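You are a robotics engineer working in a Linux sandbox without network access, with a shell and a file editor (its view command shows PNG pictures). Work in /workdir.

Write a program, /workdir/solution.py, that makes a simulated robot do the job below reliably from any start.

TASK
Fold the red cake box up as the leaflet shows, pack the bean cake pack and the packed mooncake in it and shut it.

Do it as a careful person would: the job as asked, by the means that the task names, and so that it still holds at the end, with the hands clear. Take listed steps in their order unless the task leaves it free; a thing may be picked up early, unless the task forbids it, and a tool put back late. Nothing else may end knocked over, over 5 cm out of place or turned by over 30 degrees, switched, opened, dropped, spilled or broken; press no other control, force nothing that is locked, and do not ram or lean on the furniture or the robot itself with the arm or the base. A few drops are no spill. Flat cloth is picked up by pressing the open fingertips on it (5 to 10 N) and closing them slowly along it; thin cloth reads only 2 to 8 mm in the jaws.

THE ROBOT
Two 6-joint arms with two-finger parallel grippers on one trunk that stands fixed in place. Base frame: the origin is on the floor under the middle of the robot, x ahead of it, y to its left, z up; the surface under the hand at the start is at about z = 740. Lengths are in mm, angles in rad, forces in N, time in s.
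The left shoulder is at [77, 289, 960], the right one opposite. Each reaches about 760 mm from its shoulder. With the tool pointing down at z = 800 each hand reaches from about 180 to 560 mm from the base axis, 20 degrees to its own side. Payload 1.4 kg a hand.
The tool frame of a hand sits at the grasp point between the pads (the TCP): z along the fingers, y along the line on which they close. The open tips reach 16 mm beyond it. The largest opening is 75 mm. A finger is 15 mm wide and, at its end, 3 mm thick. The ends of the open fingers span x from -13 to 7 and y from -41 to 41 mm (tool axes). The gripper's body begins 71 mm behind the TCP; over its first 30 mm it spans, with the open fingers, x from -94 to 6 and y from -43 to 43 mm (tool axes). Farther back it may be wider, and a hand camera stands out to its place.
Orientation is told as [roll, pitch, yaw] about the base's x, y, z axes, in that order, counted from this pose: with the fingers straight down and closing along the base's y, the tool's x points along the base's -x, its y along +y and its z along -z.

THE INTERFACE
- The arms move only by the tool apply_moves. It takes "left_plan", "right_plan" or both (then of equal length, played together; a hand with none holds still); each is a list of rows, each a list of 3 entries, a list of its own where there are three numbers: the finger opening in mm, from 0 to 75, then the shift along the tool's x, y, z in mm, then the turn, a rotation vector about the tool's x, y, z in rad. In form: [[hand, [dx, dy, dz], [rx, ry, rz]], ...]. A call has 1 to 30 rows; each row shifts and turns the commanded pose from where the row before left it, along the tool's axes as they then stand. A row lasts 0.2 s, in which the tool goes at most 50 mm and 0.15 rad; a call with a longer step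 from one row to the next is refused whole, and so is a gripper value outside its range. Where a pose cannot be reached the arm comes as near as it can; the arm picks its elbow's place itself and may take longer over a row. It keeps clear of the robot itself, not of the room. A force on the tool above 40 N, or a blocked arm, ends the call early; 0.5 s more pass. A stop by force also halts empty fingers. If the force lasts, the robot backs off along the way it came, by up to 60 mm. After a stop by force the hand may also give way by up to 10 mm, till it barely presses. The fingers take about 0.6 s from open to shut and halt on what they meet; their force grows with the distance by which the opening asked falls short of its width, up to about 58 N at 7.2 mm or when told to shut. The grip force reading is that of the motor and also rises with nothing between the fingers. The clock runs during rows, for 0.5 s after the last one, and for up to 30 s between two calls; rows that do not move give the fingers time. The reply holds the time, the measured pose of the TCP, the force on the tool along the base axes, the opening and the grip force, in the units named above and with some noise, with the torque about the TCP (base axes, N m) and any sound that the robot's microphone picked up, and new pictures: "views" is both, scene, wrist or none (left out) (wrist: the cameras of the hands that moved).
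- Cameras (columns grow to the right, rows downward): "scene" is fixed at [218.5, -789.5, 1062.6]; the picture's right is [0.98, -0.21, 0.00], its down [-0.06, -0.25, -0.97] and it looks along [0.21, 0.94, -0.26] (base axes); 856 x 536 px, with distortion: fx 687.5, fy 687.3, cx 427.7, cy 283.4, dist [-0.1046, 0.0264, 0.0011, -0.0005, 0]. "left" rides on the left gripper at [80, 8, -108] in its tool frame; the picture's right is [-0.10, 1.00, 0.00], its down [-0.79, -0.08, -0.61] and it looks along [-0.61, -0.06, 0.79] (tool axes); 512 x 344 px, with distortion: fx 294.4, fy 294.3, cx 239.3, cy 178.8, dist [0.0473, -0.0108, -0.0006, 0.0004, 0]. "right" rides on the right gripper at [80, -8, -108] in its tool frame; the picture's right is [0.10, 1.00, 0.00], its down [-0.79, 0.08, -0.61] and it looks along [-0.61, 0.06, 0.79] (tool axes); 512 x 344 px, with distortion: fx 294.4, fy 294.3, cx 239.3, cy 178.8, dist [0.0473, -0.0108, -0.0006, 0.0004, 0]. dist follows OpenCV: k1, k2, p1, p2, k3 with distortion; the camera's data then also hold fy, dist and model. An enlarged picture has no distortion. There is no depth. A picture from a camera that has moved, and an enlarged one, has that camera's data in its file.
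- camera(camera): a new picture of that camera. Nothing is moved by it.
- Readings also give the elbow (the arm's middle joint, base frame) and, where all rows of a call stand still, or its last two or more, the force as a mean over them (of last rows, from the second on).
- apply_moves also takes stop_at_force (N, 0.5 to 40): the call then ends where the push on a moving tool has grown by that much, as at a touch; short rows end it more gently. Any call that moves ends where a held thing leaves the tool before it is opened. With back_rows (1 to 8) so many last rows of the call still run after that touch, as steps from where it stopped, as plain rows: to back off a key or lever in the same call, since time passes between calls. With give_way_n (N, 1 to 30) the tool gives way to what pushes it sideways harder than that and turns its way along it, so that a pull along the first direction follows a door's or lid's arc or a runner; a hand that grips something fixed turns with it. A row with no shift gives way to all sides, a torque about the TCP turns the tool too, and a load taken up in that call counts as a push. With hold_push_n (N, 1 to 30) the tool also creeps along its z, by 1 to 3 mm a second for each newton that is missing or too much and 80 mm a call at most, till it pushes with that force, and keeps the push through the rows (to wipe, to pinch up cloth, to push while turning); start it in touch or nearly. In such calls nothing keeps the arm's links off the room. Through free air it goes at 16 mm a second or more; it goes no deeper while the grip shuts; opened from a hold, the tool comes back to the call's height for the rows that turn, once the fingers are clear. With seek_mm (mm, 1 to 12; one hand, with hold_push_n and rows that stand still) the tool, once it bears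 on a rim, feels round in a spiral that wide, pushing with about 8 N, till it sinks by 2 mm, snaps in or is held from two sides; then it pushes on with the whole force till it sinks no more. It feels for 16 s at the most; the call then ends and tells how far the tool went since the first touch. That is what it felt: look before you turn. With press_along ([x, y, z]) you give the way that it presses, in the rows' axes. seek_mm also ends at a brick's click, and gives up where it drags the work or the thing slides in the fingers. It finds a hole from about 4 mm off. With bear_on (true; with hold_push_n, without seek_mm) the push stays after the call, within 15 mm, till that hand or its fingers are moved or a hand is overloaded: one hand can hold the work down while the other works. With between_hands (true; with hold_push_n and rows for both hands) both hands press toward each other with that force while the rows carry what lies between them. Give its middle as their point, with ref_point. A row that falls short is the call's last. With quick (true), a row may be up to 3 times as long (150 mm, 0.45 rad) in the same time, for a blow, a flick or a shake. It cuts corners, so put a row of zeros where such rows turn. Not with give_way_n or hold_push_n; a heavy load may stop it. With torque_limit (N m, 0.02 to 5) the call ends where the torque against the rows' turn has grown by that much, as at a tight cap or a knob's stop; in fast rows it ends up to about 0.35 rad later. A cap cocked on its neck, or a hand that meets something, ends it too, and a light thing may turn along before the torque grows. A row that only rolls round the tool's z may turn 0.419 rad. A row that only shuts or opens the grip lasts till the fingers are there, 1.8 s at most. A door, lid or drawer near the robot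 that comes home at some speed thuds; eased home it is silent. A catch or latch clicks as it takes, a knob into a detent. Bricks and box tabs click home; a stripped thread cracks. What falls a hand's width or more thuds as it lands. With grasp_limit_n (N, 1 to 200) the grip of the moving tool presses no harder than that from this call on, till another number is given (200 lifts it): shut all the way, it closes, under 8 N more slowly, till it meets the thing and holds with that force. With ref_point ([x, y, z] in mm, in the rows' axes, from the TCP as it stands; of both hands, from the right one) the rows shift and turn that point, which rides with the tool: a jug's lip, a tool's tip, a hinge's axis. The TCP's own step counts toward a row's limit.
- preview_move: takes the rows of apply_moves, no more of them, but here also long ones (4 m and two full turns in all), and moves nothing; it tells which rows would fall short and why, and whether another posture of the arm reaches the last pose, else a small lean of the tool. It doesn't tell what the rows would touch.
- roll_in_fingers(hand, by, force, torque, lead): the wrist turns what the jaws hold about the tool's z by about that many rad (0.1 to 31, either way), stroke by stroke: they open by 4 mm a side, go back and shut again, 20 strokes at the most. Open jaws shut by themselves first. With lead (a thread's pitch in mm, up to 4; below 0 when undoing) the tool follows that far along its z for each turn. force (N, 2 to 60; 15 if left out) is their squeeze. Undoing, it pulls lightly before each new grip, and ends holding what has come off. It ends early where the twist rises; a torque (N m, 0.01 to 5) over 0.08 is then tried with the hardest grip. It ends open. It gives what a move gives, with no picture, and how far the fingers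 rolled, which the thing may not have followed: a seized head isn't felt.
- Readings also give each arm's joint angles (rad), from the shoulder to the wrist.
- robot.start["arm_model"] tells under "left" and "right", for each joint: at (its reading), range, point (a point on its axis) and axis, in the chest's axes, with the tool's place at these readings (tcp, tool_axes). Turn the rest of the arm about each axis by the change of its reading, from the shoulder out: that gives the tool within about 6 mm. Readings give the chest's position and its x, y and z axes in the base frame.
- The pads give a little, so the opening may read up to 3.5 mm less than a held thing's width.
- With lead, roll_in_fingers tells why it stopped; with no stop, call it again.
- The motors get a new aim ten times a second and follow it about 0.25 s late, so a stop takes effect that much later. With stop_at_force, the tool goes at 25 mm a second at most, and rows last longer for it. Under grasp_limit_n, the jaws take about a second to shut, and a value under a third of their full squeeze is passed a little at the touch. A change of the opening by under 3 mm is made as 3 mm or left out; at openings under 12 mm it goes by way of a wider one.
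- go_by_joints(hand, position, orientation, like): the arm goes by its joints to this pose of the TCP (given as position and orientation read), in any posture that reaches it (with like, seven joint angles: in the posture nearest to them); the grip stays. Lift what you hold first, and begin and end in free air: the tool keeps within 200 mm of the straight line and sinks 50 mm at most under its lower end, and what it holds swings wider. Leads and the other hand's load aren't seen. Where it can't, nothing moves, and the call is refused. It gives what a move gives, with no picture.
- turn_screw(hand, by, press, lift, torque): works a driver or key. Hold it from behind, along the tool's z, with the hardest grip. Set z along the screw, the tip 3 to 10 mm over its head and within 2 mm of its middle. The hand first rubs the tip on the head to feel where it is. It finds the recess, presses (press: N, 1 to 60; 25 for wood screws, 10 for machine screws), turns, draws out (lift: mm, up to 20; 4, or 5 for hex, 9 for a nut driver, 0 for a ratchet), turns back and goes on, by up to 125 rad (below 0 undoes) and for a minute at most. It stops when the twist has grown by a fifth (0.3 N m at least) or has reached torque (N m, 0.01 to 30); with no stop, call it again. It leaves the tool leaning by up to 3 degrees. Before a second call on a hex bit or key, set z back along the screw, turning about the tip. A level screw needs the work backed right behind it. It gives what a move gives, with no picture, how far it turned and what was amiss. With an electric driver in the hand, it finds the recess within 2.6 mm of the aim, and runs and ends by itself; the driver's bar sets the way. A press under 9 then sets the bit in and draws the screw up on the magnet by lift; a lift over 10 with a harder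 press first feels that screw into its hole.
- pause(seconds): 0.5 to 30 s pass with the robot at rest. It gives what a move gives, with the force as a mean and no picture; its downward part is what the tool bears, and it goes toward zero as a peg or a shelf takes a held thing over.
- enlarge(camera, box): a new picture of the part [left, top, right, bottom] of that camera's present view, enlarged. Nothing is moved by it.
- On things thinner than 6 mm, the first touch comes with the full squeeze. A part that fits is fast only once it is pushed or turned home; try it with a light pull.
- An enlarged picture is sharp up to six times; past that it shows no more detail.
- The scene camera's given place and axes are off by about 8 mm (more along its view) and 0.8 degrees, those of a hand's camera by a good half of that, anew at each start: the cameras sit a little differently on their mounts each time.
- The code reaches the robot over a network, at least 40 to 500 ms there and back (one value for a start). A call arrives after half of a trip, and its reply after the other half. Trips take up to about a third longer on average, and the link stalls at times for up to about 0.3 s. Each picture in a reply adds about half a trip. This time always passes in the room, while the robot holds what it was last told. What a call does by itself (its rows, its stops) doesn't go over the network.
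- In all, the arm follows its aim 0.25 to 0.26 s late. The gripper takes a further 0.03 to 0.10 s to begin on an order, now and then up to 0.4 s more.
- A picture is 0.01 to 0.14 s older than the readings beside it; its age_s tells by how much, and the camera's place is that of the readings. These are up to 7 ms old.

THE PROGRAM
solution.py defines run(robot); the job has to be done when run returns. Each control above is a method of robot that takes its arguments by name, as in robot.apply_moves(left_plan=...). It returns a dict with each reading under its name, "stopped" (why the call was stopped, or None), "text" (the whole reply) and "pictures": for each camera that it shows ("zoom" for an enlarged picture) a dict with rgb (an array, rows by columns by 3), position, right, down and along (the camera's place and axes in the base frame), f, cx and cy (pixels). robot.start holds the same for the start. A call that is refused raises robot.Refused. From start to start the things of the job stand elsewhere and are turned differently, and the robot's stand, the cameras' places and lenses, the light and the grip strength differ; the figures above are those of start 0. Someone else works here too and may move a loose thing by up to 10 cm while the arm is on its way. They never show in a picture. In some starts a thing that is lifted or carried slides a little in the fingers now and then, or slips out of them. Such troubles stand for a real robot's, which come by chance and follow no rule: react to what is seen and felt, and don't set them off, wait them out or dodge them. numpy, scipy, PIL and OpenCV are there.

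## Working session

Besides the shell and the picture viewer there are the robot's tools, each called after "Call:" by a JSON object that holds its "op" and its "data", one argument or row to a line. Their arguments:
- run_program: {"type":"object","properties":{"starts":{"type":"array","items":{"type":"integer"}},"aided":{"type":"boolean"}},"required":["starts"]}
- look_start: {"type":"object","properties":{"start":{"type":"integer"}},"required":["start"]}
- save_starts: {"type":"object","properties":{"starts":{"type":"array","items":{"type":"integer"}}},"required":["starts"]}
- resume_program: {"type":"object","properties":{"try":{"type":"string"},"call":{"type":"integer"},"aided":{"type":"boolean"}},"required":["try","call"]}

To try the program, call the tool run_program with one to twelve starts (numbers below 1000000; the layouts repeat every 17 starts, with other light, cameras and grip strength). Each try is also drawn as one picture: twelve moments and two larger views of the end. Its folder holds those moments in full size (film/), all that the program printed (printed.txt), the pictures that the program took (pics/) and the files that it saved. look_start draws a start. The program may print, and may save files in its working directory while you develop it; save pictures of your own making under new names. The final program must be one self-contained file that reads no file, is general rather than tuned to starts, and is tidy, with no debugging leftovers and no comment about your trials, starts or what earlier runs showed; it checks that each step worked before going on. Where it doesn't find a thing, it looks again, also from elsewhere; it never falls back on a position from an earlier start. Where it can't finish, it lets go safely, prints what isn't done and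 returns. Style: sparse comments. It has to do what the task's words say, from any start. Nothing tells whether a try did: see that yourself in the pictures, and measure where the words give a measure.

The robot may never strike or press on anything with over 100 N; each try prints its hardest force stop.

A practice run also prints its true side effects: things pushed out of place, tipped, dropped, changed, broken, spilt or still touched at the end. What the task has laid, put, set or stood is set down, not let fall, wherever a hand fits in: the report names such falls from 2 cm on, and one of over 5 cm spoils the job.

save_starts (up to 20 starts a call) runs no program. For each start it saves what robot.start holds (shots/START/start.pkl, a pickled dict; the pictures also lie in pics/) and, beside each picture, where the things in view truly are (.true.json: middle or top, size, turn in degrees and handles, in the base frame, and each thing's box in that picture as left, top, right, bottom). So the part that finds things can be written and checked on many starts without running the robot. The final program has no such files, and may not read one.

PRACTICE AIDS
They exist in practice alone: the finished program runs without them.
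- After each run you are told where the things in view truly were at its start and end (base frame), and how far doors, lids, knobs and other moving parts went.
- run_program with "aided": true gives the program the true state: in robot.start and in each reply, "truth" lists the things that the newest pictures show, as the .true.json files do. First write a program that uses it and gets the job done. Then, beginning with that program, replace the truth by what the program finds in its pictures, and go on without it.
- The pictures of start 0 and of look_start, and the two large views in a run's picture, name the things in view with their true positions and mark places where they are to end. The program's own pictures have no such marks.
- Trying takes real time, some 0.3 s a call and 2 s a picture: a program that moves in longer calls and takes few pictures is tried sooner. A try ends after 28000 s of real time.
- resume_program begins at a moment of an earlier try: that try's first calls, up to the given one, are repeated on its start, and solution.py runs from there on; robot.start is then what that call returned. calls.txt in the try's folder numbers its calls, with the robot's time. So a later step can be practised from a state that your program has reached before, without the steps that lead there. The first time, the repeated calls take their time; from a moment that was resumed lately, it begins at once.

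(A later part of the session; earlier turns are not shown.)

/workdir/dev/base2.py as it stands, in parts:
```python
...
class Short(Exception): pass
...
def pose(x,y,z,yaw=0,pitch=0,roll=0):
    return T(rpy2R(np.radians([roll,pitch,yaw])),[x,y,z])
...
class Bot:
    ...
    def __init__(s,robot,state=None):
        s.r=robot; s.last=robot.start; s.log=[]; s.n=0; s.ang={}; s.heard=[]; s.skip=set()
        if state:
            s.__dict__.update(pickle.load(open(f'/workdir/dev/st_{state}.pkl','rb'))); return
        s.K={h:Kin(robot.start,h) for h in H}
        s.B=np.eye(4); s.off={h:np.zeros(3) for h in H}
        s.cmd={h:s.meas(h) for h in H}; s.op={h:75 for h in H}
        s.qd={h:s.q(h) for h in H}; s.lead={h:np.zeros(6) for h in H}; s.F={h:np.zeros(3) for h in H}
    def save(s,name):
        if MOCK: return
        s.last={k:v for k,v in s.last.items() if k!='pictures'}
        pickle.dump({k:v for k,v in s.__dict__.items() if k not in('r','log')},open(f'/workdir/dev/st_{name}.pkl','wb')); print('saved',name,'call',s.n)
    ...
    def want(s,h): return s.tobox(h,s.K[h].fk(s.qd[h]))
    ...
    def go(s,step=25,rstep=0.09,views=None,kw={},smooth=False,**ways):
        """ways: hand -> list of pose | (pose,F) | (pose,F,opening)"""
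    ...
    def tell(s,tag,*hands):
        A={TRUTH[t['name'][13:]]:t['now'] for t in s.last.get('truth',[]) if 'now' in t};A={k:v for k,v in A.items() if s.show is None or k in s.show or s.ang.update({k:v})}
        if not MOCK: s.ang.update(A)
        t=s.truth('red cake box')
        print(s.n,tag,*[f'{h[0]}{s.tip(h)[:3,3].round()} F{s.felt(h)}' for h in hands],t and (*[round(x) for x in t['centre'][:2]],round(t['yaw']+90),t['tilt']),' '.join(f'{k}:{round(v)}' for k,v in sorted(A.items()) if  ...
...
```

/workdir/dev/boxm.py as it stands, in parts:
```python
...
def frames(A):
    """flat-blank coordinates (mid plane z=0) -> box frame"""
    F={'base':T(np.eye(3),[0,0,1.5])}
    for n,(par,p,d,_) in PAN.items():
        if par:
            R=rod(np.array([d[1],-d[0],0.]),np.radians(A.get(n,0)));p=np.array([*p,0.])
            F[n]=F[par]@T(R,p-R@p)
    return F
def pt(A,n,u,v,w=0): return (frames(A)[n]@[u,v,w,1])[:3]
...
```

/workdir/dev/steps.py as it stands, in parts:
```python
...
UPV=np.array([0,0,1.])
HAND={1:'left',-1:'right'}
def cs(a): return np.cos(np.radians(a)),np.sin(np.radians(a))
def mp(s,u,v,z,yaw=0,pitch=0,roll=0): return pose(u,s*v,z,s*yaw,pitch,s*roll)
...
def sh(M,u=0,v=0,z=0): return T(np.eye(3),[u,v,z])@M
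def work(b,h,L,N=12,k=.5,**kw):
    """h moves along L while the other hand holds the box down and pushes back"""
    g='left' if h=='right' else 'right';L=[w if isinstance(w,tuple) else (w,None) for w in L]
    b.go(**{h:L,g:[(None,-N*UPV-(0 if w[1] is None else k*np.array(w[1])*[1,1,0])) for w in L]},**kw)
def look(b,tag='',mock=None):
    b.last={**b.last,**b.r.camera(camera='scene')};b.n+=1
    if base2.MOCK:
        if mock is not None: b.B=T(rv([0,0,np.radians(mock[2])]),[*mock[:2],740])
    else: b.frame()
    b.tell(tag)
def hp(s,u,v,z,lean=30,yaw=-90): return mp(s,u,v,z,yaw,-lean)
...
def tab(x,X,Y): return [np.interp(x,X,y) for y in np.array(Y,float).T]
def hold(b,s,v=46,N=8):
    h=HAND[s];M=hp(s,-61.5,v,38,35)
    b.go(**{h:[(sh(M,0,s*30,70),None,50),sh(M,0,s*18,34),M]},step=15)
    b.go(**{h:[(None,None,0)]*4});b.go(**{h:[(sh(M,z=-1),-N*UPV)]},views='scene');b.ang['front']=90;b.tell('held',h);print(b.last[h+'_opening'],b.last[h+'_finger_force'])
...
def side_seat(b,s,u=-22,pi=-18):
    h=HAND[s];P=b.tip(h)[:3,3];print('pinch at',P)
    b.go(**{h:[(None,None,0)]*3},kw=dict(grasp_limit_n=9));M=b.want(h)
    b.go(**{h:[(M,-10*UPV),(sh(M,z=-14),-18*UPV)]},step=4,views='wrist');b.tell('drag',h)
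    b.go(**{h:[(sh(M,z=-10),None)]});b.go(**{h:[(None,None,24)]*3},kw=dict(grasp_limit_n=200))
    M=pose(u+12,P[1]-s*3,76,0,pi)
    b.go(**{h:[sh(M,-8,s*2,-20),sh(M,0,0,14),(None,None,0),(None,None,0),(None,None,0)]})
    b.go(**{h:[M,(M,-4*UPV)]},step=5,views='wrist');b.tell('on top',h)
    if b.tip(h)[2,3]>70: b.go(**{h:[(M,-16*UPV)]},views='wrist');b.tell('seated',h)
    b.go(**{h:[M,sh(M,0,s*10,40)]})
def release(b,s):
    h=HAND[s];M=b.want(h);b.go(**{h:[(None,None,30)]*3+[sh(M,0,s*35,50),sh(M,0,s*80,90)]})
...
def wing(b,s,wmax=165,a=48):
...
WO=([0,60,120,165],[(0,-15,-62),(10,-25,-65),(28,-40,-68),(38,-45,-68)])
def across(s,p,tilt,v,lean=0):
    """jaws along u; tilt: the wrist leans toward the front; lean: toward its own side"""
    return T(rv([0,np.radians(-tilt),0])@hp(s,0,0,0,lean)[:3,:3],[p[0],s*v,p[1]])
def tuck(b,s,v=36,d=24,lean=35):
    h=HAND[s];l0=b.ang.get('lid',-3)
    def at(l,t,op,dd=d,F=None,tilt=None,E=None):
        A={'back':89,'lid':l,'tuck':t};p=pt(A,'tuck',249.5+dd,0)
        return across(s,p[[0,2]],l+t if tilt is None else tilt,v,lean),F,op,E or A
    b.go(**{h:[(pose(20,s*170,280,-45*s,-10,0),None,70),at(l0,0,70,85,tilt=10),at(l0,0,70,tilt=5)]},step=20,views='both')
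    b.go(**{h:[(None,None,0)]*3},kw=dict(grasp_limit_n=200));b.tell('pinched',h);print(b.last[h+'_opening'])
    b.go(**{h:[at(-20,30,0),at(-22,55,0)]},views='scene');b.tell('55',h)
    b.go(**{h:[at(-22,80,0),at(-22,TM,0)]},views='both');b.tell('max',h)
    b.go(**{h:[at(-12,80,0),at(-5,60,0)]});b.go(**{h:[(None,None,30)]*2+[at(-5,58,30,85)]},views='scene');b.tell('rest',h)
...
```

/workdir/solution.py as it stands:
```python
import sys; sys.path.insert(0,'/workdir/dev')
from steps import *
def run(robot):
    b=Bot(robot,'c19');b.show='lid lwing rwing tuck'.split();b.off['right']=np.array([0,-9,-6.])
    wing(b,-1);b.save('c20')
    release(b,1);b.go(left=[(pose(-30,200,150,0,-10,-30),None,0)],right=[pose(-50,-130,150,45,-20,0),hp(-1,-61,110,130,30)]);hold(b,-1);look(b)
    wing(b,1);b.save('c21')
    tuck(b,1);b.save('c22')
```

```bash
cd /workdir; cat runs/072_start1/printed.txt | cut -c1-220; echo ------; cat runs/073_start1/printed.txt | cut -c1-220; head -5 runs/072_start1/calls.txt; sed -n 155,166p runs/072_start1/calls.txt; tail -30 runs/073_start1/calls.txt; ls runs/072_start1 runs/072_start1/pics | head -80
```

```text
hover [-97.1, -248.3, 43.0]
low [-97.1, -248.3, 43.0]
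46.6 8.0 | 46.6 8.5 | 5.943944801311833 [ -95.1 -246.4   11.5]
46.6 [-12.2, 15.7, 2.0]
170 down r[ 8. 25. 17.] F[ 1.6  1.4 -6.9] (376, 57, 3, 0) lid:-9
[11.8, 15.4, 2.0]
[17.8, 34.1, 2.0]
174 packed (384, 62, 3, 0) lid:-8
hover [8.6, -370.0, -155.0]
hover [8.6, -370.0, -155.0]
low [8.6, -370.0, -155.0]
55.1 6.6 | 55.1 6.0 | 4.843245446638154 [  12.1 -370.7   11.8]
[let go in row 6 ] 0.3 [12.6, -371.2, -133.0]
186 down r[  7. -18.  11.] F[ 1.2  0.5 -4.6] (384, 62, 3, 0) lid:-8
[12.6, -371.2, -133.0]
[12.6, -371.2, -133.0]
189 packed (385, 61, 5, 0) lid:-8
saved c18 call 189
193 held l[-63.  47.  38.] F[  0.9  -2.2 -13.9] (384, 61, 5, 1) lid:-8
2.4 56.0
194  (384, 61, 5, 1) lid:-8
saved c19 call 194
196 rwing 90 r[ 36. -88. 136.] F[-0.4  5.9 -1.4] (384, 61, 5, 3) lid:10 rwing:40
197 rwing r[ 89. -60. 136.] F[ 7.2  8.7 -4.3] (389, 67, 9, 0) lid:-2 rwing:84
198 rest r[  53. -148.  152.] F[-0.9 -1.5  0.4] (385, 63, 6, 1) rwing:41
saved c20 call 198
203 held r[-61. -45.  40.] F[  0.8   1.  -11.4] (389, 62, 7, 0) lwing:-3 rwing:41
2.0 56.1
204  (389, 62, 7, 0) lwing:-3 rwing:41
206 lwing 90 l[ 12.  78. 127.] F[ 0.8 -2.4  0.3] (389, 63, 7, 1) lid:2 lwing:91
207 lwing l[ 65.  38. 136.] F[ 5.1 -2.8 -1.6] (389, 62, 7, 0) lid:-13 lwing:145
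208 rest l[ 43. 148. 150.] F[-0.3  1.3  1.7] (389, 62, 7, 0) lwing:75 rwing:41
saved c21 call 208
------
196 rwing 90 r[ 49.  11. 128.] F[-62.  -99.2  54.5] (385, 65, 6, 0) lid:-18 lwing:-4
197 rwing r[105.  29. 130.] F[-123.4  -94.4   70.1] (385, 65, 6, 0) lid:-38 lwing:-4
198 rest r[ 79. -66. 151.] F[-41.8 -68.2  28.3] (385, 64, 6, 0) lid:-19
saved c20 call 198
203 held r[-36.  44.  28.] F[  5.4   4.6 -25.2] (382, 65, 5, 0) lid:-18 lwing:-4
0.0 43.4
204  (382, 65, 5, 0) lid:-18 lwing:-4
206 lwing 90 l[ 40.  79. 138.] F[ 0.6 -3.4 -0.5] (382, 65, 5, 0) lid:-6 lwing:89
207 lwing l[ 89.  44. 135.] F[ 2.2 -1.3 -2. ] (380, 58, -1, 0) lid:-24 lwing:137
208 rest l[ 68. 144. 151.] F[-1.4  2.8  1. ] (380, 58, -1, 0) lid:-8 lwing:70
saved c21 call 208
210 pinched l[ 85.  37. 212.] F[ 0.7 -1.2 -2.4] (382, 55, 2, 0) lid:-10 lwing:70 tuck:18
2.4
211 55 l[ 92.  41. 208.] F[ 10.9  -5.8 -10.6] (384, 57, 4, 3) lid:-15 lwing:70 tuck:48
Traceback (most recent call last):
  File "solution.py", line 8, in run
    tuck(b,1);b.save('c22')
    ~~~~^^^^^
  File "/workdir/dev/steps.py", line 214, in tuck
    b.go(**{h:[at(-22,80,0),at(-22,TM,0)]},views='both');b.tell('max',h)
    ~~~~^^^^^^^^^^^^^^^^^^^^^^^^^^^^^^^^^^^^^^^^^^^^^^^^
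  File "/workdir/dev/base2.py", line 105, in go
    return s.run(paths,views,**kw)
           ~~~~~^^^^^^^^^^^^^^^^^^
  File "/workdir/dev/base2.py", line 80, in run
    if bad: raise Short(bad)
            ^^^^^^^^^^^^^^^^
base2.Short: ['left hand out of reach, approached as far as the arm can: row 3 (row 3: the arm would meet the other arm; short by 3.0 mm and 0.087 rad)', 'stopped in row 3 (right hand): the force on the tool passed its l
1 5.2 s apply_moves
2 11.9 s apply_moves
3 12.2 s camera
4 16.2 s apply_moves
5 18.9 s apply_moves
155 372.7 s apply_moves
156 377.4 s apply_moves
157 380.3 s apply_moves
158 380.5 s camera
159 383.3 s apply_moves
160 383.5 s camera
161 387.1 s apply_moves
162 389.4 s apply_moves
163 390.8 s apply_moves
164 392.6 s apply_moves
165 394.4 s apply_moves
166 395.6 s apply_moves
183 429.4 s apply_moves
184 433.9 s apply_moves
185 436.2 s apply_moves
186 439.8 s apply_moves
187 441.8 s apply_moves
188 443.5 s apply_moves
189 443.8 s camera
190 448.0 s apply_moves
191 450.5 s apply_moves
192 452.3 s apply_moves
193 453.8 s apply_moves
194 454.0 s camera
195 457.1 s apply_moves
196 460.3 s apply_moves
197 463.1 s apply_moves
198 466.9 s apply_moves
199 470.3 s apply_moves
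200 476.2 s apply_moves
201 478.6 s apply_moves
202 480.5 s apply_moves
203 482.2 s apply_moves
204 482.4 s camera
205 485.5 s apply_moves
206 488.7 s apply_moves
207 491.5 s apply_moves
208 495.2 s apply_moves
209 501.9 s apply_moves
210 503.9 s apply_moves
211 505.8 s apply_moves
212 507.0 s apply_moves
runs/072_start1:
calls.txt
film
film.png
pics
printed.txt
solution.py

runs/072_start1/pics:
214_scene.json
214_scene.png
216_right.json
216_right.png
216_scene.json
216_scene.png
217_right.json
217_right.png
217_scene.json
217_scene.png
218_right.json
218_right.png
218_scene.json
218_scene.png
219_right.json
219_right.png
219_scene.json
219_scene.png
223_right.json
223_right.png
223_scene.json
223_scene.png
224_right.json
224_right.png
224_scene.json
224_scene.png
227_right.json
227_right.png
227_scene.json
227_scene.png
228_scene.json
228_scene.png
230_right.json
230_right.png
230_scene.json
230_scene.png
231_right.json
231_right.png
231_scene.json
231_scene.png
232_right.json
232_right.png
232_scene.json
232_scene.png
233_right.json
233_right.png
233_scene.json
233_scene.png
234_right.json
234_right.png
234_scene.json
234_scene.png
238_right.json
238_right.png
238_scene.json
238_scene.png
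239_left.json
239_left.png
239_right.json
239_right.png
239_scene.json
239_scene.png
240_right.json
240_right.png
240_scene.json
240_scene.png
242_right.json
242_right.png
242_scene.json
242_scene.png
243_scene.json
```

```bash
cd /workdir; cat dev/boxm.py; cat dev/mock.py
```

```text
import numpy as np
from kin import *
def rect(u0,u1,v0,v1): return [(u0,v0),(u1,v0),(u1,v1),(u0,v1)]
def mirror(P,su=1,sv=1): return [(u*su,v*sv) for u,v in P]
EAR=[(64.5,85),(127,85),(124.5,115),(111,140),(67.5,140),(64.5,137)]
WING=[(131,77),(243,77),(218,133),(180,133),(165,124),(150,112),(138,98),(132,86)]
TUCK=[(249.5,-72),(290,-72),(299.5,-69),(307,-62),(309.5,-52),(309.5,52),(307,62),(299.5,69),(290,72),(249.5,72)]
# name: parent, point on hinge (u,v), outward direction, outline in the flat blank
PAN={'base':(None,None,None,rect(-61.5,61.5,-88.2,88.2)),
 'front':('base',(-61.5,0),(-1,0),rect(-129.3,-61.5,-85,85)),
 'back':('base',(61.5,0),(1,0),rect(61.5,129.6,-85,85)),
 'lid':('back',(129.6,0),(1,0),rect(129.6,249.5,-77,77)),
 'tuck':('lid',(249.5,0),(1,0),TUCK)}
for _n,_s in (('l',1),('r',-1)):
    PAN[_n+'fe']=('front',(0,85*_s),(0,_s),mirror(EAR,-1,_s))
    PAN[_n+'be']=('back',(0,85*_s),(0,_s),mirror(EAR,1,_s))
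    PAN[_n+'wing']=('lid',(0,77*_s),(0,_s),mirror(WING,1,_s))
    PAN[_n+'out']=('base',(0,88.2*_s),(0,_s),mirror(rect(-62.7,62.7,88.2,156.3),1,_s))
    PAN[_n+'top']=(_n+'out',(0,156.3*_s),(0,_s),mirror(rect(-60,60,156.3,163.1),1,_s))
    PAN[_n+'in']=(_n+'top',(0,163.1*_s),(0,_s),mirror([(-58.5,163.1),(58.5,163.1),(55.5,227.5),(-55.5,227.5)],1,_s))
TRUTH={'front wall':'front','back wall':'back','lid':'lid','tuck flap':'tuck'}
for _n,_w in (('l','left'),('r','right')):
    TRUTH.update({_w+' front ear':_n+'fe',_w+' back ear':_n+'be',_w+' lid wing':_n+'wing',_w+' outer wall':_n+'out',_w+' wall top':_n+'top',_w+' inner wall':_n+'in'})
def frames(A):
    """flat-blank coordinates (mid plane z=0) -> box frame"""
    F={'base':T(np.eye(3),[0,0,1.5])}
    for n,(par,p,d,_) in PAN.items():
        if par:
            R=rod(np.array([d[1],-d[0],0.]),np.radians(A.get(n,0)));p=np.array([*p,0.])
            F[n]=F[par]@T(R,p-R@p)
    return F
def pt(A,n,u,v,w=0): return (frames(A)[n]@[u,v,w,1])[:3]
def sdist(P,poly):
    poly=np.array(poly,float);a=poly;b=np.roll(poly,-1,0);e=b-a
    d=P[:,None,:2]-a;t=np.clip((d*e).sum(2)/(e*e).sum(1),0,1);r=np.linalg.norm(d-t[...,None]*e,axis=2).min(1)
    c=e[:,0]*d[...,1]-e[:,1]*d[...,0];ins=(c>=0).all(1)|(c<=0).all(1)
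    return np.hypot(np.where(ins,0,r),P[:,2])-1.5
def hand(op):
    """tool-frame points: part -> (points, radius)"""
    f=[]
    for h in np.arange(0,76,4):
        t=3+.2*h if h<20 else 7+(h-20)*.35; x0=-7-.37*h if h<16 else -13-(h-16)*1.3
        for x in np.linspace(x0,6,int((6-x0)/5)+2):
            for y in (0,t/2,t):
                f+=[(x,s*(op/2+y),16-h) for s in (1,-1)]
    f=np.array(f);g=np.mgrid[-94:7:6.25,-43:44:7.16,-101:-70:7.5].reshape(3,-1).T
    return dict(tip=(f[f[:,2]>-5],0),fing=(f[f[:,2]<=-5],0),body=(g,0),cam=(np.array([[80.,0,-108]]),20),stick=(np.linspace([6,0,-100],[75,0,-115],10),7),
       j6=(np.linspace([-44,0,-110],[-44,0,-240],14),32))
def clear(K,q,op,B,A):
    M,J,P=K.fk(q,True);M=np.linalg.inv(B)@M;H={k:(p@M[:3,:3].T+M[:3,3],r) for k,(p,r) in hand(op).items()}
    Bi=np.linalg.inv(B);w=(M@[-44,0,-166,1])[:3];ax=Bi[:3,:3]@J[3:,4];ax=ax*np.sign(ax@(w-(Bi@[*P[0],1])[:3]))
    H['j5']=(np.linspace(w,w+60*ax,6),32);F=frames(A);o={}
    for k,(p,r) in H.items():
        o[k,'table']=p[:,2].min()-r
        for n,f in F.items(): o[k,n]=sdist((p-f[:3,3])@f[:3,:3],PAN[n][3]).min()-r
    return o
"""python3 dev/mock.py START [state]: kinematic dry run of solution.py with a crude body / hand-hand check"""
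import sys,os,pickle,json,glob,runpy,traceback; sys.path.insert(0,'/workdir/dev')
from kin import *
import base2
def handpts(op):
    P=[((80,0,-108),25),((45,0,-95),10)]
    for y in (-1,1):
        for x in (0,-44,-88): P+=[((x,y*37,-77),7),((x,y*37,-96),7)]
        P+=[((0,y*(op/2+2),14),3),((0,y*(op/2+6),-25),8),((-40,y*(op/2+6),-25),8)]
    P+=[((-44,0,-130),32),((-44,0,-180),32)]
    return np.array([p for p,r in P],float),np.array([r for p,r in P],float)
def parts(K,q,op):
    M,J,P=K.fk(q,True);A=J[3:].T
    tp=lambda L:np.array(L,float)@M[:3,:3].T+M[:3,3]
    seg=lambda a,b,n=6:a+np.linspace(0,1,n)[:,None]*(b-a)
    w=tp([[-44,0,-166]])[0]
    return dict(cam=(tp([[80,0,-108]]),25),stick=(tp([[55,0,-98],[30,0,-92]]),12),body=(tp([[x,y,z] for x in(0,-44,-88) for y in(-37,0,37) for z in(-77,-96)]),15),
      fing=(tp([[x,y*op/2,z] for x,z in((0,14),(0,-25),(-40,-25)) for y in(-1,1)]),10),j6=(seg(tp([[-44,0,-110]])[0],w,4),36),
      j5=(seg(w,w+A[4]*np.sign(A[4]@(w-P[0]))*60,4),45),j4=(seg(w,P[3],4),42),fore=(seg(P[3],P[2],12),46))
WARN={}
class Mock:
    class Refused(Exception): pass
    def __init__(s,n,state):
        s.start=pickle.load(open(f'/workdir/shots/{n}/start.pkl','rb'));s.K={h:Kin(s.start,h) for h in base2.H}
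        tr={}
        for f in glob.glob(f'/workdir/shots/{n}/pics/*.true.json'):
            j=json.load(open(f))
            for t in (j if isinstance(j,list) else j.get('things',j)): tr[t['name']]=t
        s.start['truth']=list(tr.values());s.L=dict(s.start)
        s.cmd={h:T(rpy2R(s.L[h+'_orientation']),s.L[h+'_position']) for h in base2.H}
        if state:
            d=pickle.load(open(f'/workdir/dev/st_{state}.pkl','rb'));s.L={**s.L,**d['last']};s.cmd=d['cmd'];s.start=s.L
        s.op={h:s.L[h+'_opening'] for h in base2.H};s.n=0;s.t=0;s.q={h:np.array(s.L[h+'_joint angles'])[IDX] for h in base2.H}
    def apply_moves(s,left_plan=None,right_plan=None,**kw):
        s.n+=1;warn={}
        for i in range(len(left_plan or right_plan)):
            s.t+=.2
            for h,p in (('left',left_plan),('right',right_plan)):
                if p:
                    assert np.linalg.norm(p[i][1])<=50 and np.linalg.norm(p[i][2])<=.15,('row too long',h,p[i])
                    s.cmd[h]=s.cmd[h]@T(rv(p[i][2]),p[i][1]);s.op[h]=p[i][0]
            W={}
            for h in base2.H:
                P,r=handpts(s.op[h]);P=P@s.cmd[h][:3,:3].T+s.cmd[h][:3,3];W[h]=P,r
                d=(np.hypot(np.maximum(P[:,0]-166,0),np.maximum(P[:,2]-835,0))-r).min()
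                if d<3: warn[h+' body']=min(d,warn.get(h+' body',9))
            for h in base2.H: s.q[h]=s.K[h].ik(s.cmd[h],s.q[h],6)[0]
            a,b=[parts(s.K[h],s.q[h],s.op[h]) for h in base2.H]
            d,m,n=min((np.linalg.norm(a[m][0][:,None]-b[n][0],axis=2).min()-a[m][1]-b[n][1],m,n) for m in a for n in b)
            if d<int(os.environ.get('D',30)): warn[m+'-'+n]=min(d,warn.get(m+'-'+n,99))
        s.L=dict(s.L,stopped=None,text='');s.t+=.5
        for h in base2.H:
            q,e=s.K[h].ik(s.cmd[h],np.array(s.L[h+'_joint angles'])[IDX]);j=np.zeros(7);j[IDX]=q
            if e>1: warn[h+' cmd reach']=e
            s.L.update({h+'_position':s.cmd[h][:3,3].tolist(),h+'_orientation':R2rpy(s.cmd[h][:3,:3]).tolist(),h+'_joint angles':j.tolist(),h+'_opening':s.op[h]})
        key=where()
        for k,v in warn.items(): WARN[key,k]=min(WARN.get((key,k),999),round(v))
        return s.L
    def pause(s,seconds): return s.L
    def camera(s,camera): return dict(s.L,pictures={camera:{'rgb':np.zeros((9,9,3),np.uint8)}})
    def enlarge(s,camera,box): return {'pictures':{'zoom':{'rgb':np.zeros((9,9,3),np.uint8)}}}
def where(): return ' '.join(f'{f.name[:6]}:{f.lineno}' for f in traceback.extract_stack() if 'solution' in f.filename or 'steps' in f.filename)
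def check(K,q,op,B,A,h,dev=0):
    if dev>3: k=(where(),f'{h[0]} lean');WARN[k]=max(WARN.get(k,0),round(dev))
    for (a,n),d in base2.clear(K,q,op,B,A).items():
        if (a,n)!=('fing','front') and d<(-2.5 if a=='tip' else 1 if a=='fing' else 6): k=(where(),f'{h[0]} {a}-{n}');WARN[k]=min(WARN.get(k,99),round(d))
os.makedirs('/tmp/mock',exist_ok=True);os.chdir('/tmp/mock');base2.MOCK=check
m=Mock(int(sys.argv[1]),sys.argv[2] if len(sys.argv)>2 else None)
sys.stdout=open('/tmp/mock/out.txt','w')
try: runpy.run_path('/workdir/solution.py')['run'](m)
except Exception as e: print('FAIL',[f'{os.path.basename(f.filename)}:{f.lineno}' for f in traceback.extract_tb(e.__traceback__)[3:]],repr(e),file=sys.stderr)
G={}
for (w,k),v in WARN.items(): G.setdefault(w,[]).append(f'{k} {v}')
for w,L in G.items(): print('!!',w,'|',', '.join(L),file=sys.stderr)
print('calls',m.n,'time',round(m.t),file=sys.stderr)
```

```bash
cd /workdir; python3 - <<'E'
import re
s=open('dev/steps.py').read()
s=s.replace("b.go(**{h:[(M,-16*UPV)]},views='wrist');b.tell('seated',h)","b.go(**{h:[(M,-23*UPV)]},views='wrist');b.tell('seated',h)")
i=s.index('def tuck(')
s=s[:i]+'''def tuck(b,s,v=36,d=24,lean=30,N=4):
    h=HAND[s];l0=b.ang.get('lid',-3)
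    def at(l,t,op,dd=d,F=0,tilt=None,E=None):
        A={'back':89,'lid':l,'tuck':t};p=pt(A,'tuck',249.5+dd,0)
        return across(s,p[[0,2]],l+t if tilt is None else tilt,v,lean),-F*UPV,op,E or A
    b.go(**{h:[(pose(20,s*170,280,-45*s,-10,0),None,70),at(l0,0,70,85,tilt=10),at(l0,0,70,tilt=5)]},step=20,views='both')
    b.go(**{h:[(None,None,0)]*3},kw=dict(grasp_limit_n=200));b.tell('pinched',h);print(b.last[h+'_opening'])
    b.go(**{h:[at(-8,10,0,F=N),at(-20,30,0,F=N),at(-22,55,0,F=N)]},views='scene');b.tell('55',h)
    b.go(**{h:[at(-22,80,0,F=N),at(-22,TM,0,F=N)]},views='both');b.tell('max',h)
    b.go(**{h:[at(-12,80,0,F=N),at(0,60,0,F=N/2),at(0,58,0)]});b.go(**{h:[(None,None,30)]*2+[at(0,58,30,85)]},views='scene');b.tell('rest',h)
TM=112
def shut(b,s,v=20,lean=12):
    h=HAND[s];l0=b.ang.get('lid',0);t0=b.ang.get('tuck',58)
    def at(l,t,tilt,d=42,F=0,op=None,up=0):
        A={'back':89,'lid':l,'tuck':t};p=pt(A,'tuck',249.5+d,0,-1.5)[[0,2]];j=np.array(cs(tilt))
        q=pt(A,'lid',249.5,0,-1.5)[[0,2]];n=frames(A)['lid'][[0,2],2]
        o=op or min(75,(q-p)@n/(j@n))
        return sh(across(s,p+j*o/2,tilt,v,lean),z=up),-F*UPV,o,A
    b.go(**{h:[at(l0,t0,10,op=75,up=40),at(l0,t0,0,op=75,up=10)]},views='both')
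    b.go(**{h:[at(8,75,0,F=2,op=75),at(14,95,0,F=3,op=75),at(20,115,0,F=3,op=60),at(25,122,0,F=3)]},step=8,smooth=True,views='scene');b.tell('ridge',h)
    b.go(**{h:[at(35,122,3,F=3),at(45,122,10,F=3),at(55,122,17,F=3)]},step=8,smooth=True,views='both');b.tell('55',h)
    b.go(**{h:[at(62,120,22,F=3),at(68,114,22,F=3)]},step=8,smooth=True,views='both');b.tell('68',h)
    def on(l,F,tilt=0,r=85):
        A={'back':89,'lid':l,'tuck':95};p=pt(A,'lid',129.6+r,0,-1.5)[[0,2]]
        return across(s,p-np.array(cs(tilt))*38,tilt,v,lean),-F*UPV,75,A
    b.go(**{h:[on(72,2,10),on(80,3),on(88,3)]},step=8,smooth=True,views='both');b.tell('88',h)
    b.go(**{h:[on(90,10)]},views='both');b.tell('pressed',h)
    b.go(**{h:[on(90,0),sh(on(90,0)[0],z=80)]},views='both');b.tell('left',h)
    look(b)
'''
open('dev/steps.py','w').write(s)
s=open('dev/base2.py').read()
s=s.replace("'rb'))); return","'rb')))\n            if max(np.abs(np.subtract(s.last[h+'_position'],robot.start[h+'_position'])).max() for h in H)>3: raise Short('replay differs')\n            return")
open('dev/base2.py','w').write(s)
E
cat > solution.py <<'E'
import sys; sys.path.insert(0,'/workdir/dev')
from steps import *
def run(robot):
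    b=Bot(robot,'c17b');b.show='lid lwing rwing tuck back'.split();b.off['right']=np.array([0,-9,-6.])
    hold(b,1);look(b)
    wing(b,-1)
    release(b,1);b.go(left=[(pose(-30,200,150,0,-10,-30),None,0)],right=[pose(-50,-130,150,45,-20,0),hp(-1,-61,110,130,30)]);hold(b,-1);look(b)
    wing(b,1);release(b,-1);b.go(right=pose(-60,-250,160,30,0,0));look(b);b.save('c21')
    tuck(b,1);look(b);b.save('c22')
    shut(b,1)
E
python3 dev/mock.py 1 c17b
```

```text
!! run:6 wing:199 work:12 | r fing-rwing -1
!! run:8 wing:199 work:12 | l fing-lwing -1
!! run:9 tuck:212 | l fing-tuck -1
!! run:9 tuck:213 | l fing-tuck -1
!! run:9 tuck:214 | l fing-tuck -1, l lean 6
!! run:9 tuck:215 | l fing-tuck -1
calls 31 time 84
```

Call:
{"op": "resume_program", "data": {
  "try": "070_start1",
  "call": 160,
  "aided": true
}}

```text
start 1: the program ran to its end; ended at 478 s after 36 calls; force stops 0; side effects: none; picture: runs/074_start1/film.png
truly, at the start (base frame, mm): red cake box middle [379.0, 122.0, 741.0], turned -80.0 degrees; bean cake pack middle [292.0, -196.0, 750.0], turned 46.0 degrees; red cake box inside top [383.0, 123.0, 743.0], turned -80.0 degrees; packed mooncake middle [425.0, -250.0, 751.0], turned -151.0 degrees; red cake box left outer wall middle [359.0, 243.0, 741.0], turned to 0.0 degrees (shut 90.0, open 0.0); red cake box front wall middle [286.0, 106.0, 741.0], turned to 0.0 degrees (shut 90.0, open 0.0); red cake box left front ear middle [268.0, 217.0, 741.0], turned to -0.0 degrees (shut 90.0, open 0.0); red cake box left wall top middle [353.0, 280.0, 741.0], turned to 0.0 degrees (shut 90.0, open 0.0); red cake box back wall middle [474.0, 138.0, 741.0], turned to -0.0 degrees (shut 90.0, open 0.0); red cake box left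 back ear middle [453.0, 249.0, 741.0], turned to 0.0 degrees (shut 90.0, open 0.0); red cake box left inner wall middle [347.0, 316.0, 741.0], turned to 0.0 degrees (shut 90.0, open 0.0); red cake box right outer wall middle [400.0, 1.0, 741.0], turned to 0.0 degrees (shut 90.0, open 0.0); red cake box right front ear middle [305.0, -5.0, 741.0], turned to -0.0 degrees (shut 90.0, open 0.0); red cake box right back ear middle [491.0, 27.0, 741.0], turned to 0.0 degrees (shut 90.0, open 0.0); red cake box right wall top middle [406.0, -36.0, 741.0], turned to 0.0 degrees (shut 90.0, open 0.0); red cake box left lid wing middle [550.0, 255.0, 741.0], turned to 0.0 degrees (shut 90.0, open 0.0)
truly, at the end (base frame, mm): red cake box middle [315.0, 52.0, 741.0], turned -79.0 degrees; bean cake pack middle [292.0, -196.0, 750.0], turned 46.0 degrees; red cake box inside top [319.0, 53.0, 743.0], turned -79.0 degrees; packed mooncake middle [425.0, -250.0, 751.0], turned -151.0 degrees; red cake box tuck flap middle [329.0, 55.0, 934.0], turned to 71.8 degrees (shut 90.0, open 0.0); red cake box lid middle [366.0, 62.0, 869.0], turned to 6.6 degrees (shut 90.0, open 0.0); red cake box left lid wing middle [326.0, 140.0, 866.0], turned to 72.7 degrees (shut 90.0, open 0.0); red cake box left wall top middle [298.0, 135.0, 809.0], turned to 93.9 degrees (shut 90.0, open 0.0); red cake box right lid wing middle [370.0, -36.0, 867.0], turned to 39.6 degrees (shut 90.0, open 0.0); red cake box back wall middle [375.0, 64.0, 776.0], turned to 91.1 degrees (shut 90.0, open 0.0); red cake box right wall top middle [332.0, -32.0, 810.0], turned to 90.3 degrees (shut 90.0, open 0.0); red cake box left inner wall middle [299.0, 132.0, 776.0], turned to 85.5 degrees (shut 90.0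, open 0.0); red cake box left outer wall middle [298.0, 139.0, 776.0], turned to 89.6 degrees (shut 90.0, open 0.0); red cake box left back ear middle [331.0, 142.0, 774.0], turned to 89.6 degrees (shut 90.0, open 0.0); red cake box front wall middle [255.0, 40.0, 775.0], turned to 89.5 degrees (shut 90.0, open 0.0); red cake box right inner wall middle [331.0, -28.0, 776.0], turned to 89.1 degrees (shut 90.0, open 0.0)
truly, parts that move: red cake box left outer wall turns from 90 (shut) to 0 (open) degrees: 0 at the start, 0 to 89.6 on the way, 89.6 at the end; red cake box front wall turns from 90 (shut) to 0 (open) degrees: 0 at the start, 0 to 91.1 on the way, 89.5 at the end; red cake box left front ear turns from 90 (shut) to 0 (open) degrees: -0 at the start, -0 to 89.6 on the way, 89.5 at the end; red cake box left wall top turns from 90 (shut) to 0 (open) degrees: 0 at the start, 0 to 94.9 on the way, 93.9 at the end; red cake box back wall turns from 90 (shut) to 0 (open) degrees: -0 at the start, -0 to 91.1 on the way, 91.1 at the end; red cake box left back ear turns from 90 (shut) to 0 (open) degrees: 0 at the start, 0 to 89.6 on the way, 89.6 at the end; red cake box left inner wall turns from 90 (shut) to 0 (open) degrees: 0 at the start, 0 to 88.2 on the way, 85.5 at the end; red cake box right outer wall turns from 90 (shut) to 0 (open) degrees: 0 at the start, 0 to 89.6 on the way, 89.6 at the end
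163 held l[-60.  47.  36.] F[  0.6  -2.1 -13.7] (378, 57, 3, 1) back:89
2.4 56.3
164  (378, 57, 3, 1) back:89
166 rwing 90 r[ 41. -87. 136.] F[-1.2  5.1  0.1] (379, 58, 3, 3) lid:10 rwing:41
167 rwing r[ 92. -68. 135.] F[ 7.4  9.4 -4.7] (384, 64, 7, 0) lid:-3 rwing:86
168 rest r[  58. -148.  150.] F[-0.7 -0.9  1.5] (378, 59, 4, 3) back:91 rwing:42
173 held r[-63. -48.  35.] F[  0.7   1.4 -10.6] (382, 63, 5, 1) back:91 lwing:-3 rwing:42
2.0 56.1
174  (382, 63, 5, 1) back:91 lwing:-3 rwing:42
176 lwing 90 l[ 19.  78. 128.] F[ 0.  -2.3 -0.7] (382, 63, 5, 1) lwing:91
177 lwing l[ 69.  43. 135.] F[ 4.3 -1.9 -1.4] (382, 63, 4, 0) back:87 lid:-12 lwing:146
178 rest l[ 49. 148. 148.] F[-1.1  0.9  0.9] (382, 63, 4, 0) back:89 lwing:75 rwing:42
181  (378, 57, 8, 0) back:89 lwing:74 rwing:42
saved c21 call 181
183 pinched l[ 69.  37. 212.] F[-0.3 -0.4 -0.5] (395, 59, 8, 0) back:90 lid:4 lwing:74 rwing:42 tuck:3
2.0
184 55 l[ 95.  36. 202.] F[ 1.8 -0.6 -5.2] (397, 59, 8, 14) back:90 lid:9 lwing:74 rwing:42 tuck:39
185 max l[ 84.  33. 178.] F[-0.8  1.1 -3.6] (396, 58, 9, 12) back:90 lid:8 lwing:74 rwing:42 tuck:91
187 rest l[ -6.  36. 238.] F[-7.1  3.5  2.7] (389, 61, 9, 0) lid:2 lwing:74 rwing:42 tuck:46
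188  (389, 61, 9, 0) lid:2 lwing:74 rwing:42 tuck:46
saved c22 call 188
190 ridge l[ 14.  21. 151.] F[-0.1 -0.4 -4.5] (390, 62, 8, 0) back:91 lid:19 lwing:74 rwing:42 tuck:121
191 55 l[  8.  13. 122.] F[-3.6 -0.3 -3.8] (380, 57, 10, 0) back:91 lid:20 lwing:73 rwing:41 tuck:134
192 68 l[-10.  16.  97.] F[ 0.  -0.7 -7.5] (355, 53, 10, 0) back:91 lid:21 lwing:73 rwing:40 tuck:95
193 88 l[-31.  14. 105.] F[ -1.1  -3.8 -19. ] (340, 51, 8, 2) back:91 lid:12 lwing:73 rwing:40 tuck:89
194 pressed l[-24.  14. 102.] F[ -1.3  -4.  -24.8] (341, 51, 8, 9) back:91 lid:21 lwing:73 rwing:40 tuck:89
195 left l[-57.  22. 151.] F[-2.1 -0.3  5.9] (315, 52, 11, 0) back:91 lid:7 lwing:73 rwing:40 tuck:72
196  (315, 52, 11, 0) back:91 lid:7 lwing:73 rwing:40 tuck:72
```

```bash
cd /workdir; ls runs/074_start1/pics/*scene.png | tr '\n' ' '; python3 dev/sheet.py last 'pics/*scene.png' 5 '1:21' 400; cat dev/sheet.py
```

```text
runs/074_start1/pics/214_scene.png runs/074_start1/pics/217_scene.png runs/074_start1/pics/218_scene.png runs/074_start1/pics/219_scene.png runs/074_start1/pics/220_scene.png runs/074_start1/pics/221_scene.png runs/074_start1/pics/222_scene.png runs/074_start1/pics/227_scene.png runs/074_start1/pics/228_scene.png runs/074_start1/pics/229_scene.png runs/074_start1/pics/230_scene.png runs/074_start1/pics/231_scene.png runs/074_start1/pics/232_scene.png runs/074_start1/pics/235_scene.png runs/074_start1/pics/236_scene.png runs/074_start1/pics/238_scene.png runs/074_start1/pics/239_scene.png runs/074_start1/pics/241_scene.png runs/074_start1/pics/242_scene.png runs/074_start1/pics/243_scene.png runs/074_start1/pics/244_scene.png runs/074_start1/pics/245_scene.png runs/074_start1/pics/246_scene.png runs/074_start1/pics/247_scene.png runs/074_start1/pics/248_scene.png runs/074_start1/pics/249_scene.png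 runs/074_start1/pics/250_scene.png /workdir/runs/074_start1 20
import sys,glob,os
from PIL import Image,ImageDraw
run=sorted(glob.glob('/workdir/runs/*'))[-1] if sys.argv[1]=='last' else glob.glob(f'/workdir/runs/{sys.argv[1]}*')[0]
pat=sys.argv[2] if len(sys.argv)>2 else 's_*.png'
nc=int(sys.argv[3]) if len(sys.argv)>3 else 3
fs=sorted(glob.glob(f'{run}/{pat}'))
if len(sys.argv)>4: fs=eval('fs['+sys.argv[4]+']')
if not fs: sys.exit('no pictures')
w=int(sys.argv[5]) if len(sys.argv)>5 else min(700,1500//nc);h=int(w*.63)
W=Image.new('RGB',(w*nc,h*((len(fs)+nc-1)//nc)))
for i,f in enumerate(fs):
    im=Image.open(f).convert('RGB').resize((w,h),Image.LANCZOS);ImageDraw.Draw(im).text((3,3),os.path.basename(f)[:-4],fill=(255,255,0));W.paste(im,((i%nc)*w,(i//nc)*h))
W.save('/tmp/a.png');print(run,len(fs))
```

View /tmp/a.png

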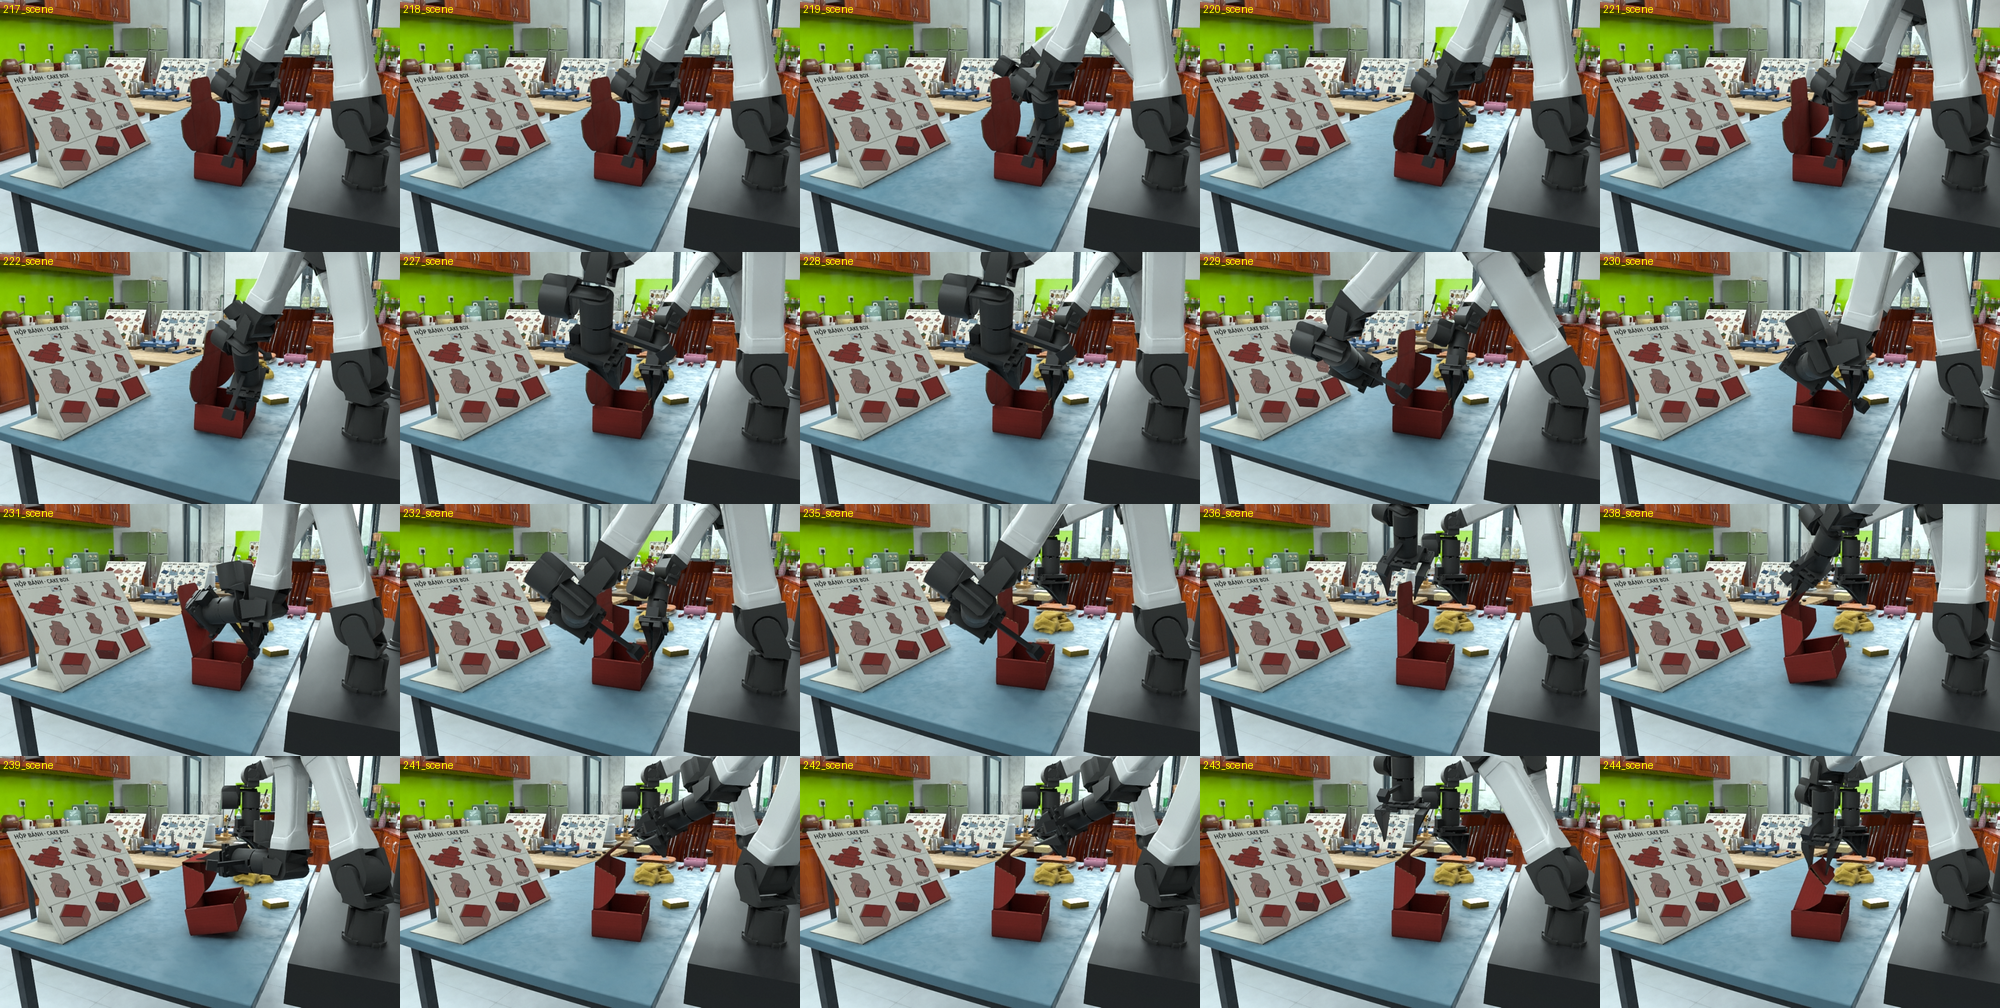

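```bash
cd /workdir; cat > solution.py <<'E'
import sys; sys.path.insert(0,'/workdir/dev')
from steps import *
def wing(b,s,wmax=165,a=48):
    h=HAND[s];n=h[0]+'wing';w0=b.ang.get(n,0);l0=b.ang.get('lid',-8)
    def arc(w,d=4,F=0,r=37,dz=0,E=None):
        l=l0+np.interp(w,[0,20,90,160],[0,14,6,-12])*(F>0);A={'back':89,'lid':l,n:w}
        p=pt(A,n,129.6+a+12,s*(77+r),-d);nn=frames(A)[n][:3,2]
        return mp(s,p[0],s*p[1],p[2]+dz,*tab(w,*WO)),nn*F,0,{n:max(w,w0) if E is None else E,'lid':l}
    b.go(**{h:[arc(w0,10,r=110,dz=30),arc(w0,20,r=90),arc(w0,20)]},views='both');b.tell('pre',h)
    for e in (0,15,30,45,60,75,90,110):
        work(b,h,[arc(e,F=3)],N=8,step=10,views='both');b.tell(f'{e} {b.want(h)[:3,3]}',h)
def run(robot):
    b=Bot(robot,'c17b');b.show='lid lwing rwing tuck back'.split();b.off['right']=np.array([0,-9,-6.])
    hold(b,1);look(b)
    wing(b,-1)
E
python3 dev/mock.py 1 c17b
```

```text
!! run:15 wing:11 work:12 | r fing-rwing -1
calls 12 time 19
```

Call:
{"op": "resume_program", "data": {
  "try": "070_start1",
  "call": 160,
  "aided": true
}}

```text
start 1: the program ran to its end; ended at 407 s after 13 calls; force stops 0; side effects: gift front is still touched; gift flap is still touched; gift right dust is still touched; picture: runs/075_start1/film.png
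truly, at the start (base frame, mm): red cake box middle [379.0, 122.0, 741.0], turned -80.0 degrees; bean cake pack middle [292.0, -196.0, 750.0], turned 46.0 degrees; red cake box inside top [383.0, 123.0, 743.0], turned -80.0 degrees; packed mooncake middle [425.0, -250.0, 751.0], turned -151.0 degrees; red cake box left outer wall middle [359.0, 243.0, 741.0], turned to 0.0 degrees (shut 90.0, open 0.0); red cake box front wall middle [286.0, 106.0, 741.0], turned to 0.0 degrees (shut 90.0, open 0.0); red cake box left front ear middle [268.0, 217.0, 741.0], turned to -0.0 degrees (shut 90.0, open 0.0); red cake box left wall top middle [353.0, 280.0, 741.0], turned to 0.0 degrees (shut 90.0, open 0.0); red cake box back wall middle [474.0, 138.0, 741.0], turned to -0.0 degrees (shut 90.0, open 0.0); red cake box left back ear middle [453.0, 249.0, 741.0], turned to 0.0 degrees (shut 90.0, open 0.0); red cake box left inner wall middle [347.0, 316.0, 741.0], turned to 0.0 degrees (shut 90.0, open 0.0); red cake box right outer wall middle [400.0, 1.0, 741.0], turned to 0.0 degrees (shut 90.0, open 0.0); red cake box right front ear middle [305.0, -5.0, 741.0], turned to -0.0 degrees (shut 90.0, open 0.0); red cake box right back ear middle [491.0, 27.0, 741.0], turned to 0.0 degrees (shut 90.0, open 0.0); red cake box right wall top middle [406.0, -36.0, 741.0], turned to 0.0 degrees (shut 90.0, open 0.0); red cake box left lid wing middle [550.0, 255.0, 741.0], turned to 0.0 degrees (shut 90.0, open 0.0)
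truly, at the end (base frame, mm): red cake box middle [380.0, 59.0, 745.0], turned -86.0 degrees; bean cake pack middle [292.0, -196.0, 750.0], turned 46.0 degrees; red cake box right lid wing middle [407.0, -31.0, 870.0], turned to 54.2 degrees (shut 90.0, open 0.0); red cake box front wall middle [317.0, 54.0, 775.0], turned to 90.8 degrees (shut 90.0, open 0.0); red cake box left wall top middle [369.0, 143.0, 813.0], turned to 91.4 degrees (shut 90.0, open 0.0); red cake box left outer wall middle [371.0, 147.0, 779.0], turned to 89.6 degrees (shut 90.0, open 0.0); red cake box right wall top middle [382.0, -26.0, 813.0], turned to 90.5 degrees (shut 90.0, open 0.0); red cake box lid middle [420.0, 62.0, 874.0], turned to 10.5 degrees (shut 90.0, open 0.0); red cake box right back ear middle [417.0, -24.0, 779.0], turned to 89.6 degrees (shut 90.0, open 0.0); red cake box right outer wall middle [384.0, -30.0, 779.0], turned to 89.6 degrees (shut 90.0, open 0.0); red cake box right inner wall middle [384.0, -22.0, 780.0], turned to 88.9 degrees (shut 90.0, open 0.0); red cake box tuck flap middle [397.0, 60.0, 962.0], turned to -0.4 degrees (shut 90.0, open 0.0); red cake box back wall middle [438.0, 63.0, 783.0], turned to 91.1 degrees (shut 90.0, open 0.0); red cake box left lid wing middle [414.0, 164.0, 875.0], turned to -3.5 degrees (shut 90.0, open 0.0); box leaflet middle [797.0, 137.0, 873.0], turned -88.0 degrees
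truly, parts that move: red cake box left outer wall turns from 90 (shut) to 0 (open) degrees: 0 at the start, 0 to 89.6 on the way, 89.6 at the end; red cake box front wall turns from 90 (shut) to 0 (open) degrees: 0 at the start, 0 to 91.1 on the way, 90.8 at the end; red cake box left front ear turns from 90 (shut) to 0 (open) degrees: -0 at the start, -0 to 89.5 on the way, 89.5 at the end; red cake box left wall top turns from 90 (shut) to 0 (open) degrees: 0 at the start, 0 to 91.4 on the way, 91.4 at the end; red cake box back wall turns from 90 (shut) to 0 (open) degrees: -0 at the start, -0 to 91.1 on the way, 91.1 at the end; red cake box left back ear turns from 90 (shut) to 0 (open) degrees: 0 at the start, 0 to 89.6 on the way, 89.6 at the end; red cake box left inner wall turns from 90 (shut) to 0 (open) degrees: 0 at the start, 0 to 88 on the way, 88 at the end; red cake box right outer wall turns from 90 (shut) to 0 (open) degrees: 0 at the start, 0 to 89.6 on the way, 89.6 at the end
163 held l[-61.  47.  36.] F[  0.2  -0.9 -11.1] (378, 57, 3, 1) back:89
2.4 55.8
164  (378, 57, 3, 1) back:89
165 pre r[  90. -114.  130.] F[ 0.6  1.  -0.2] (378, 57, 3, 1) back:89 lid:-8
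166 0 [  75.5 -114.   128.3] r[  64. -112.  124.] F[-0.9  0.5  1. ] (378, 57, 3, 2) back:90 lid:-3 lwing:-4 rwing:5
167 15 [  54.9 -113.8  129.4] r[  48. -112.  126.] F[-1.9  0.8  0.5] (377, 57, 3, 3) back:91 lid:4 lwing:-4 rwing:9
168 30 [  43.1 -111.   128.3] r[  42. -111.  126.] F[-1.6  3.1  0.4] (377, 56, 3, 3) back:91 lid:11 lwing:-4 rwing:10
169 45 [  36.6 -106.   128.4] r[  39. -106.  129.] F[-2.2  3.   0.3] (377, 56, 3, 3) back:91 lid:11 lwing:-4 rwing:15
170 60 [ 31.7 -99.  129.1] r[  38. -101.  132.] F[-1.9  4.   0.1] (377, 56, 3, 3) back:91 lid:11 lwing:-4 rwing:21
171 75 [ 28.8 -90.4 130.1] r[ 37. -93. 135.] F[-1.8  4.1  0.3] (377, 56, 3, 3) back:91 lid:11 lwing:-4 rwing:30
172 90 [ 28.3 -81.  131.1] r[ 40. -87. 138.] F[-1.5  4.6  0.5] (378, 57, 3, 4) back:91 lid:11 lwing:-4 rwing:40
173 110 [ 34.9 -68.1 133.9] r[ 48. -79. 140.] F[ 0.8  7.  -0.5] (380, 59, 4, 3) back:91 lid:10 lwing:-4 rwing:54
```

```bash
cd /workdir; python3 dev/sheet.py last 'pics/*right.png' 3 ':' 512
```

```text
/workdir/runs/075_start1 9
```

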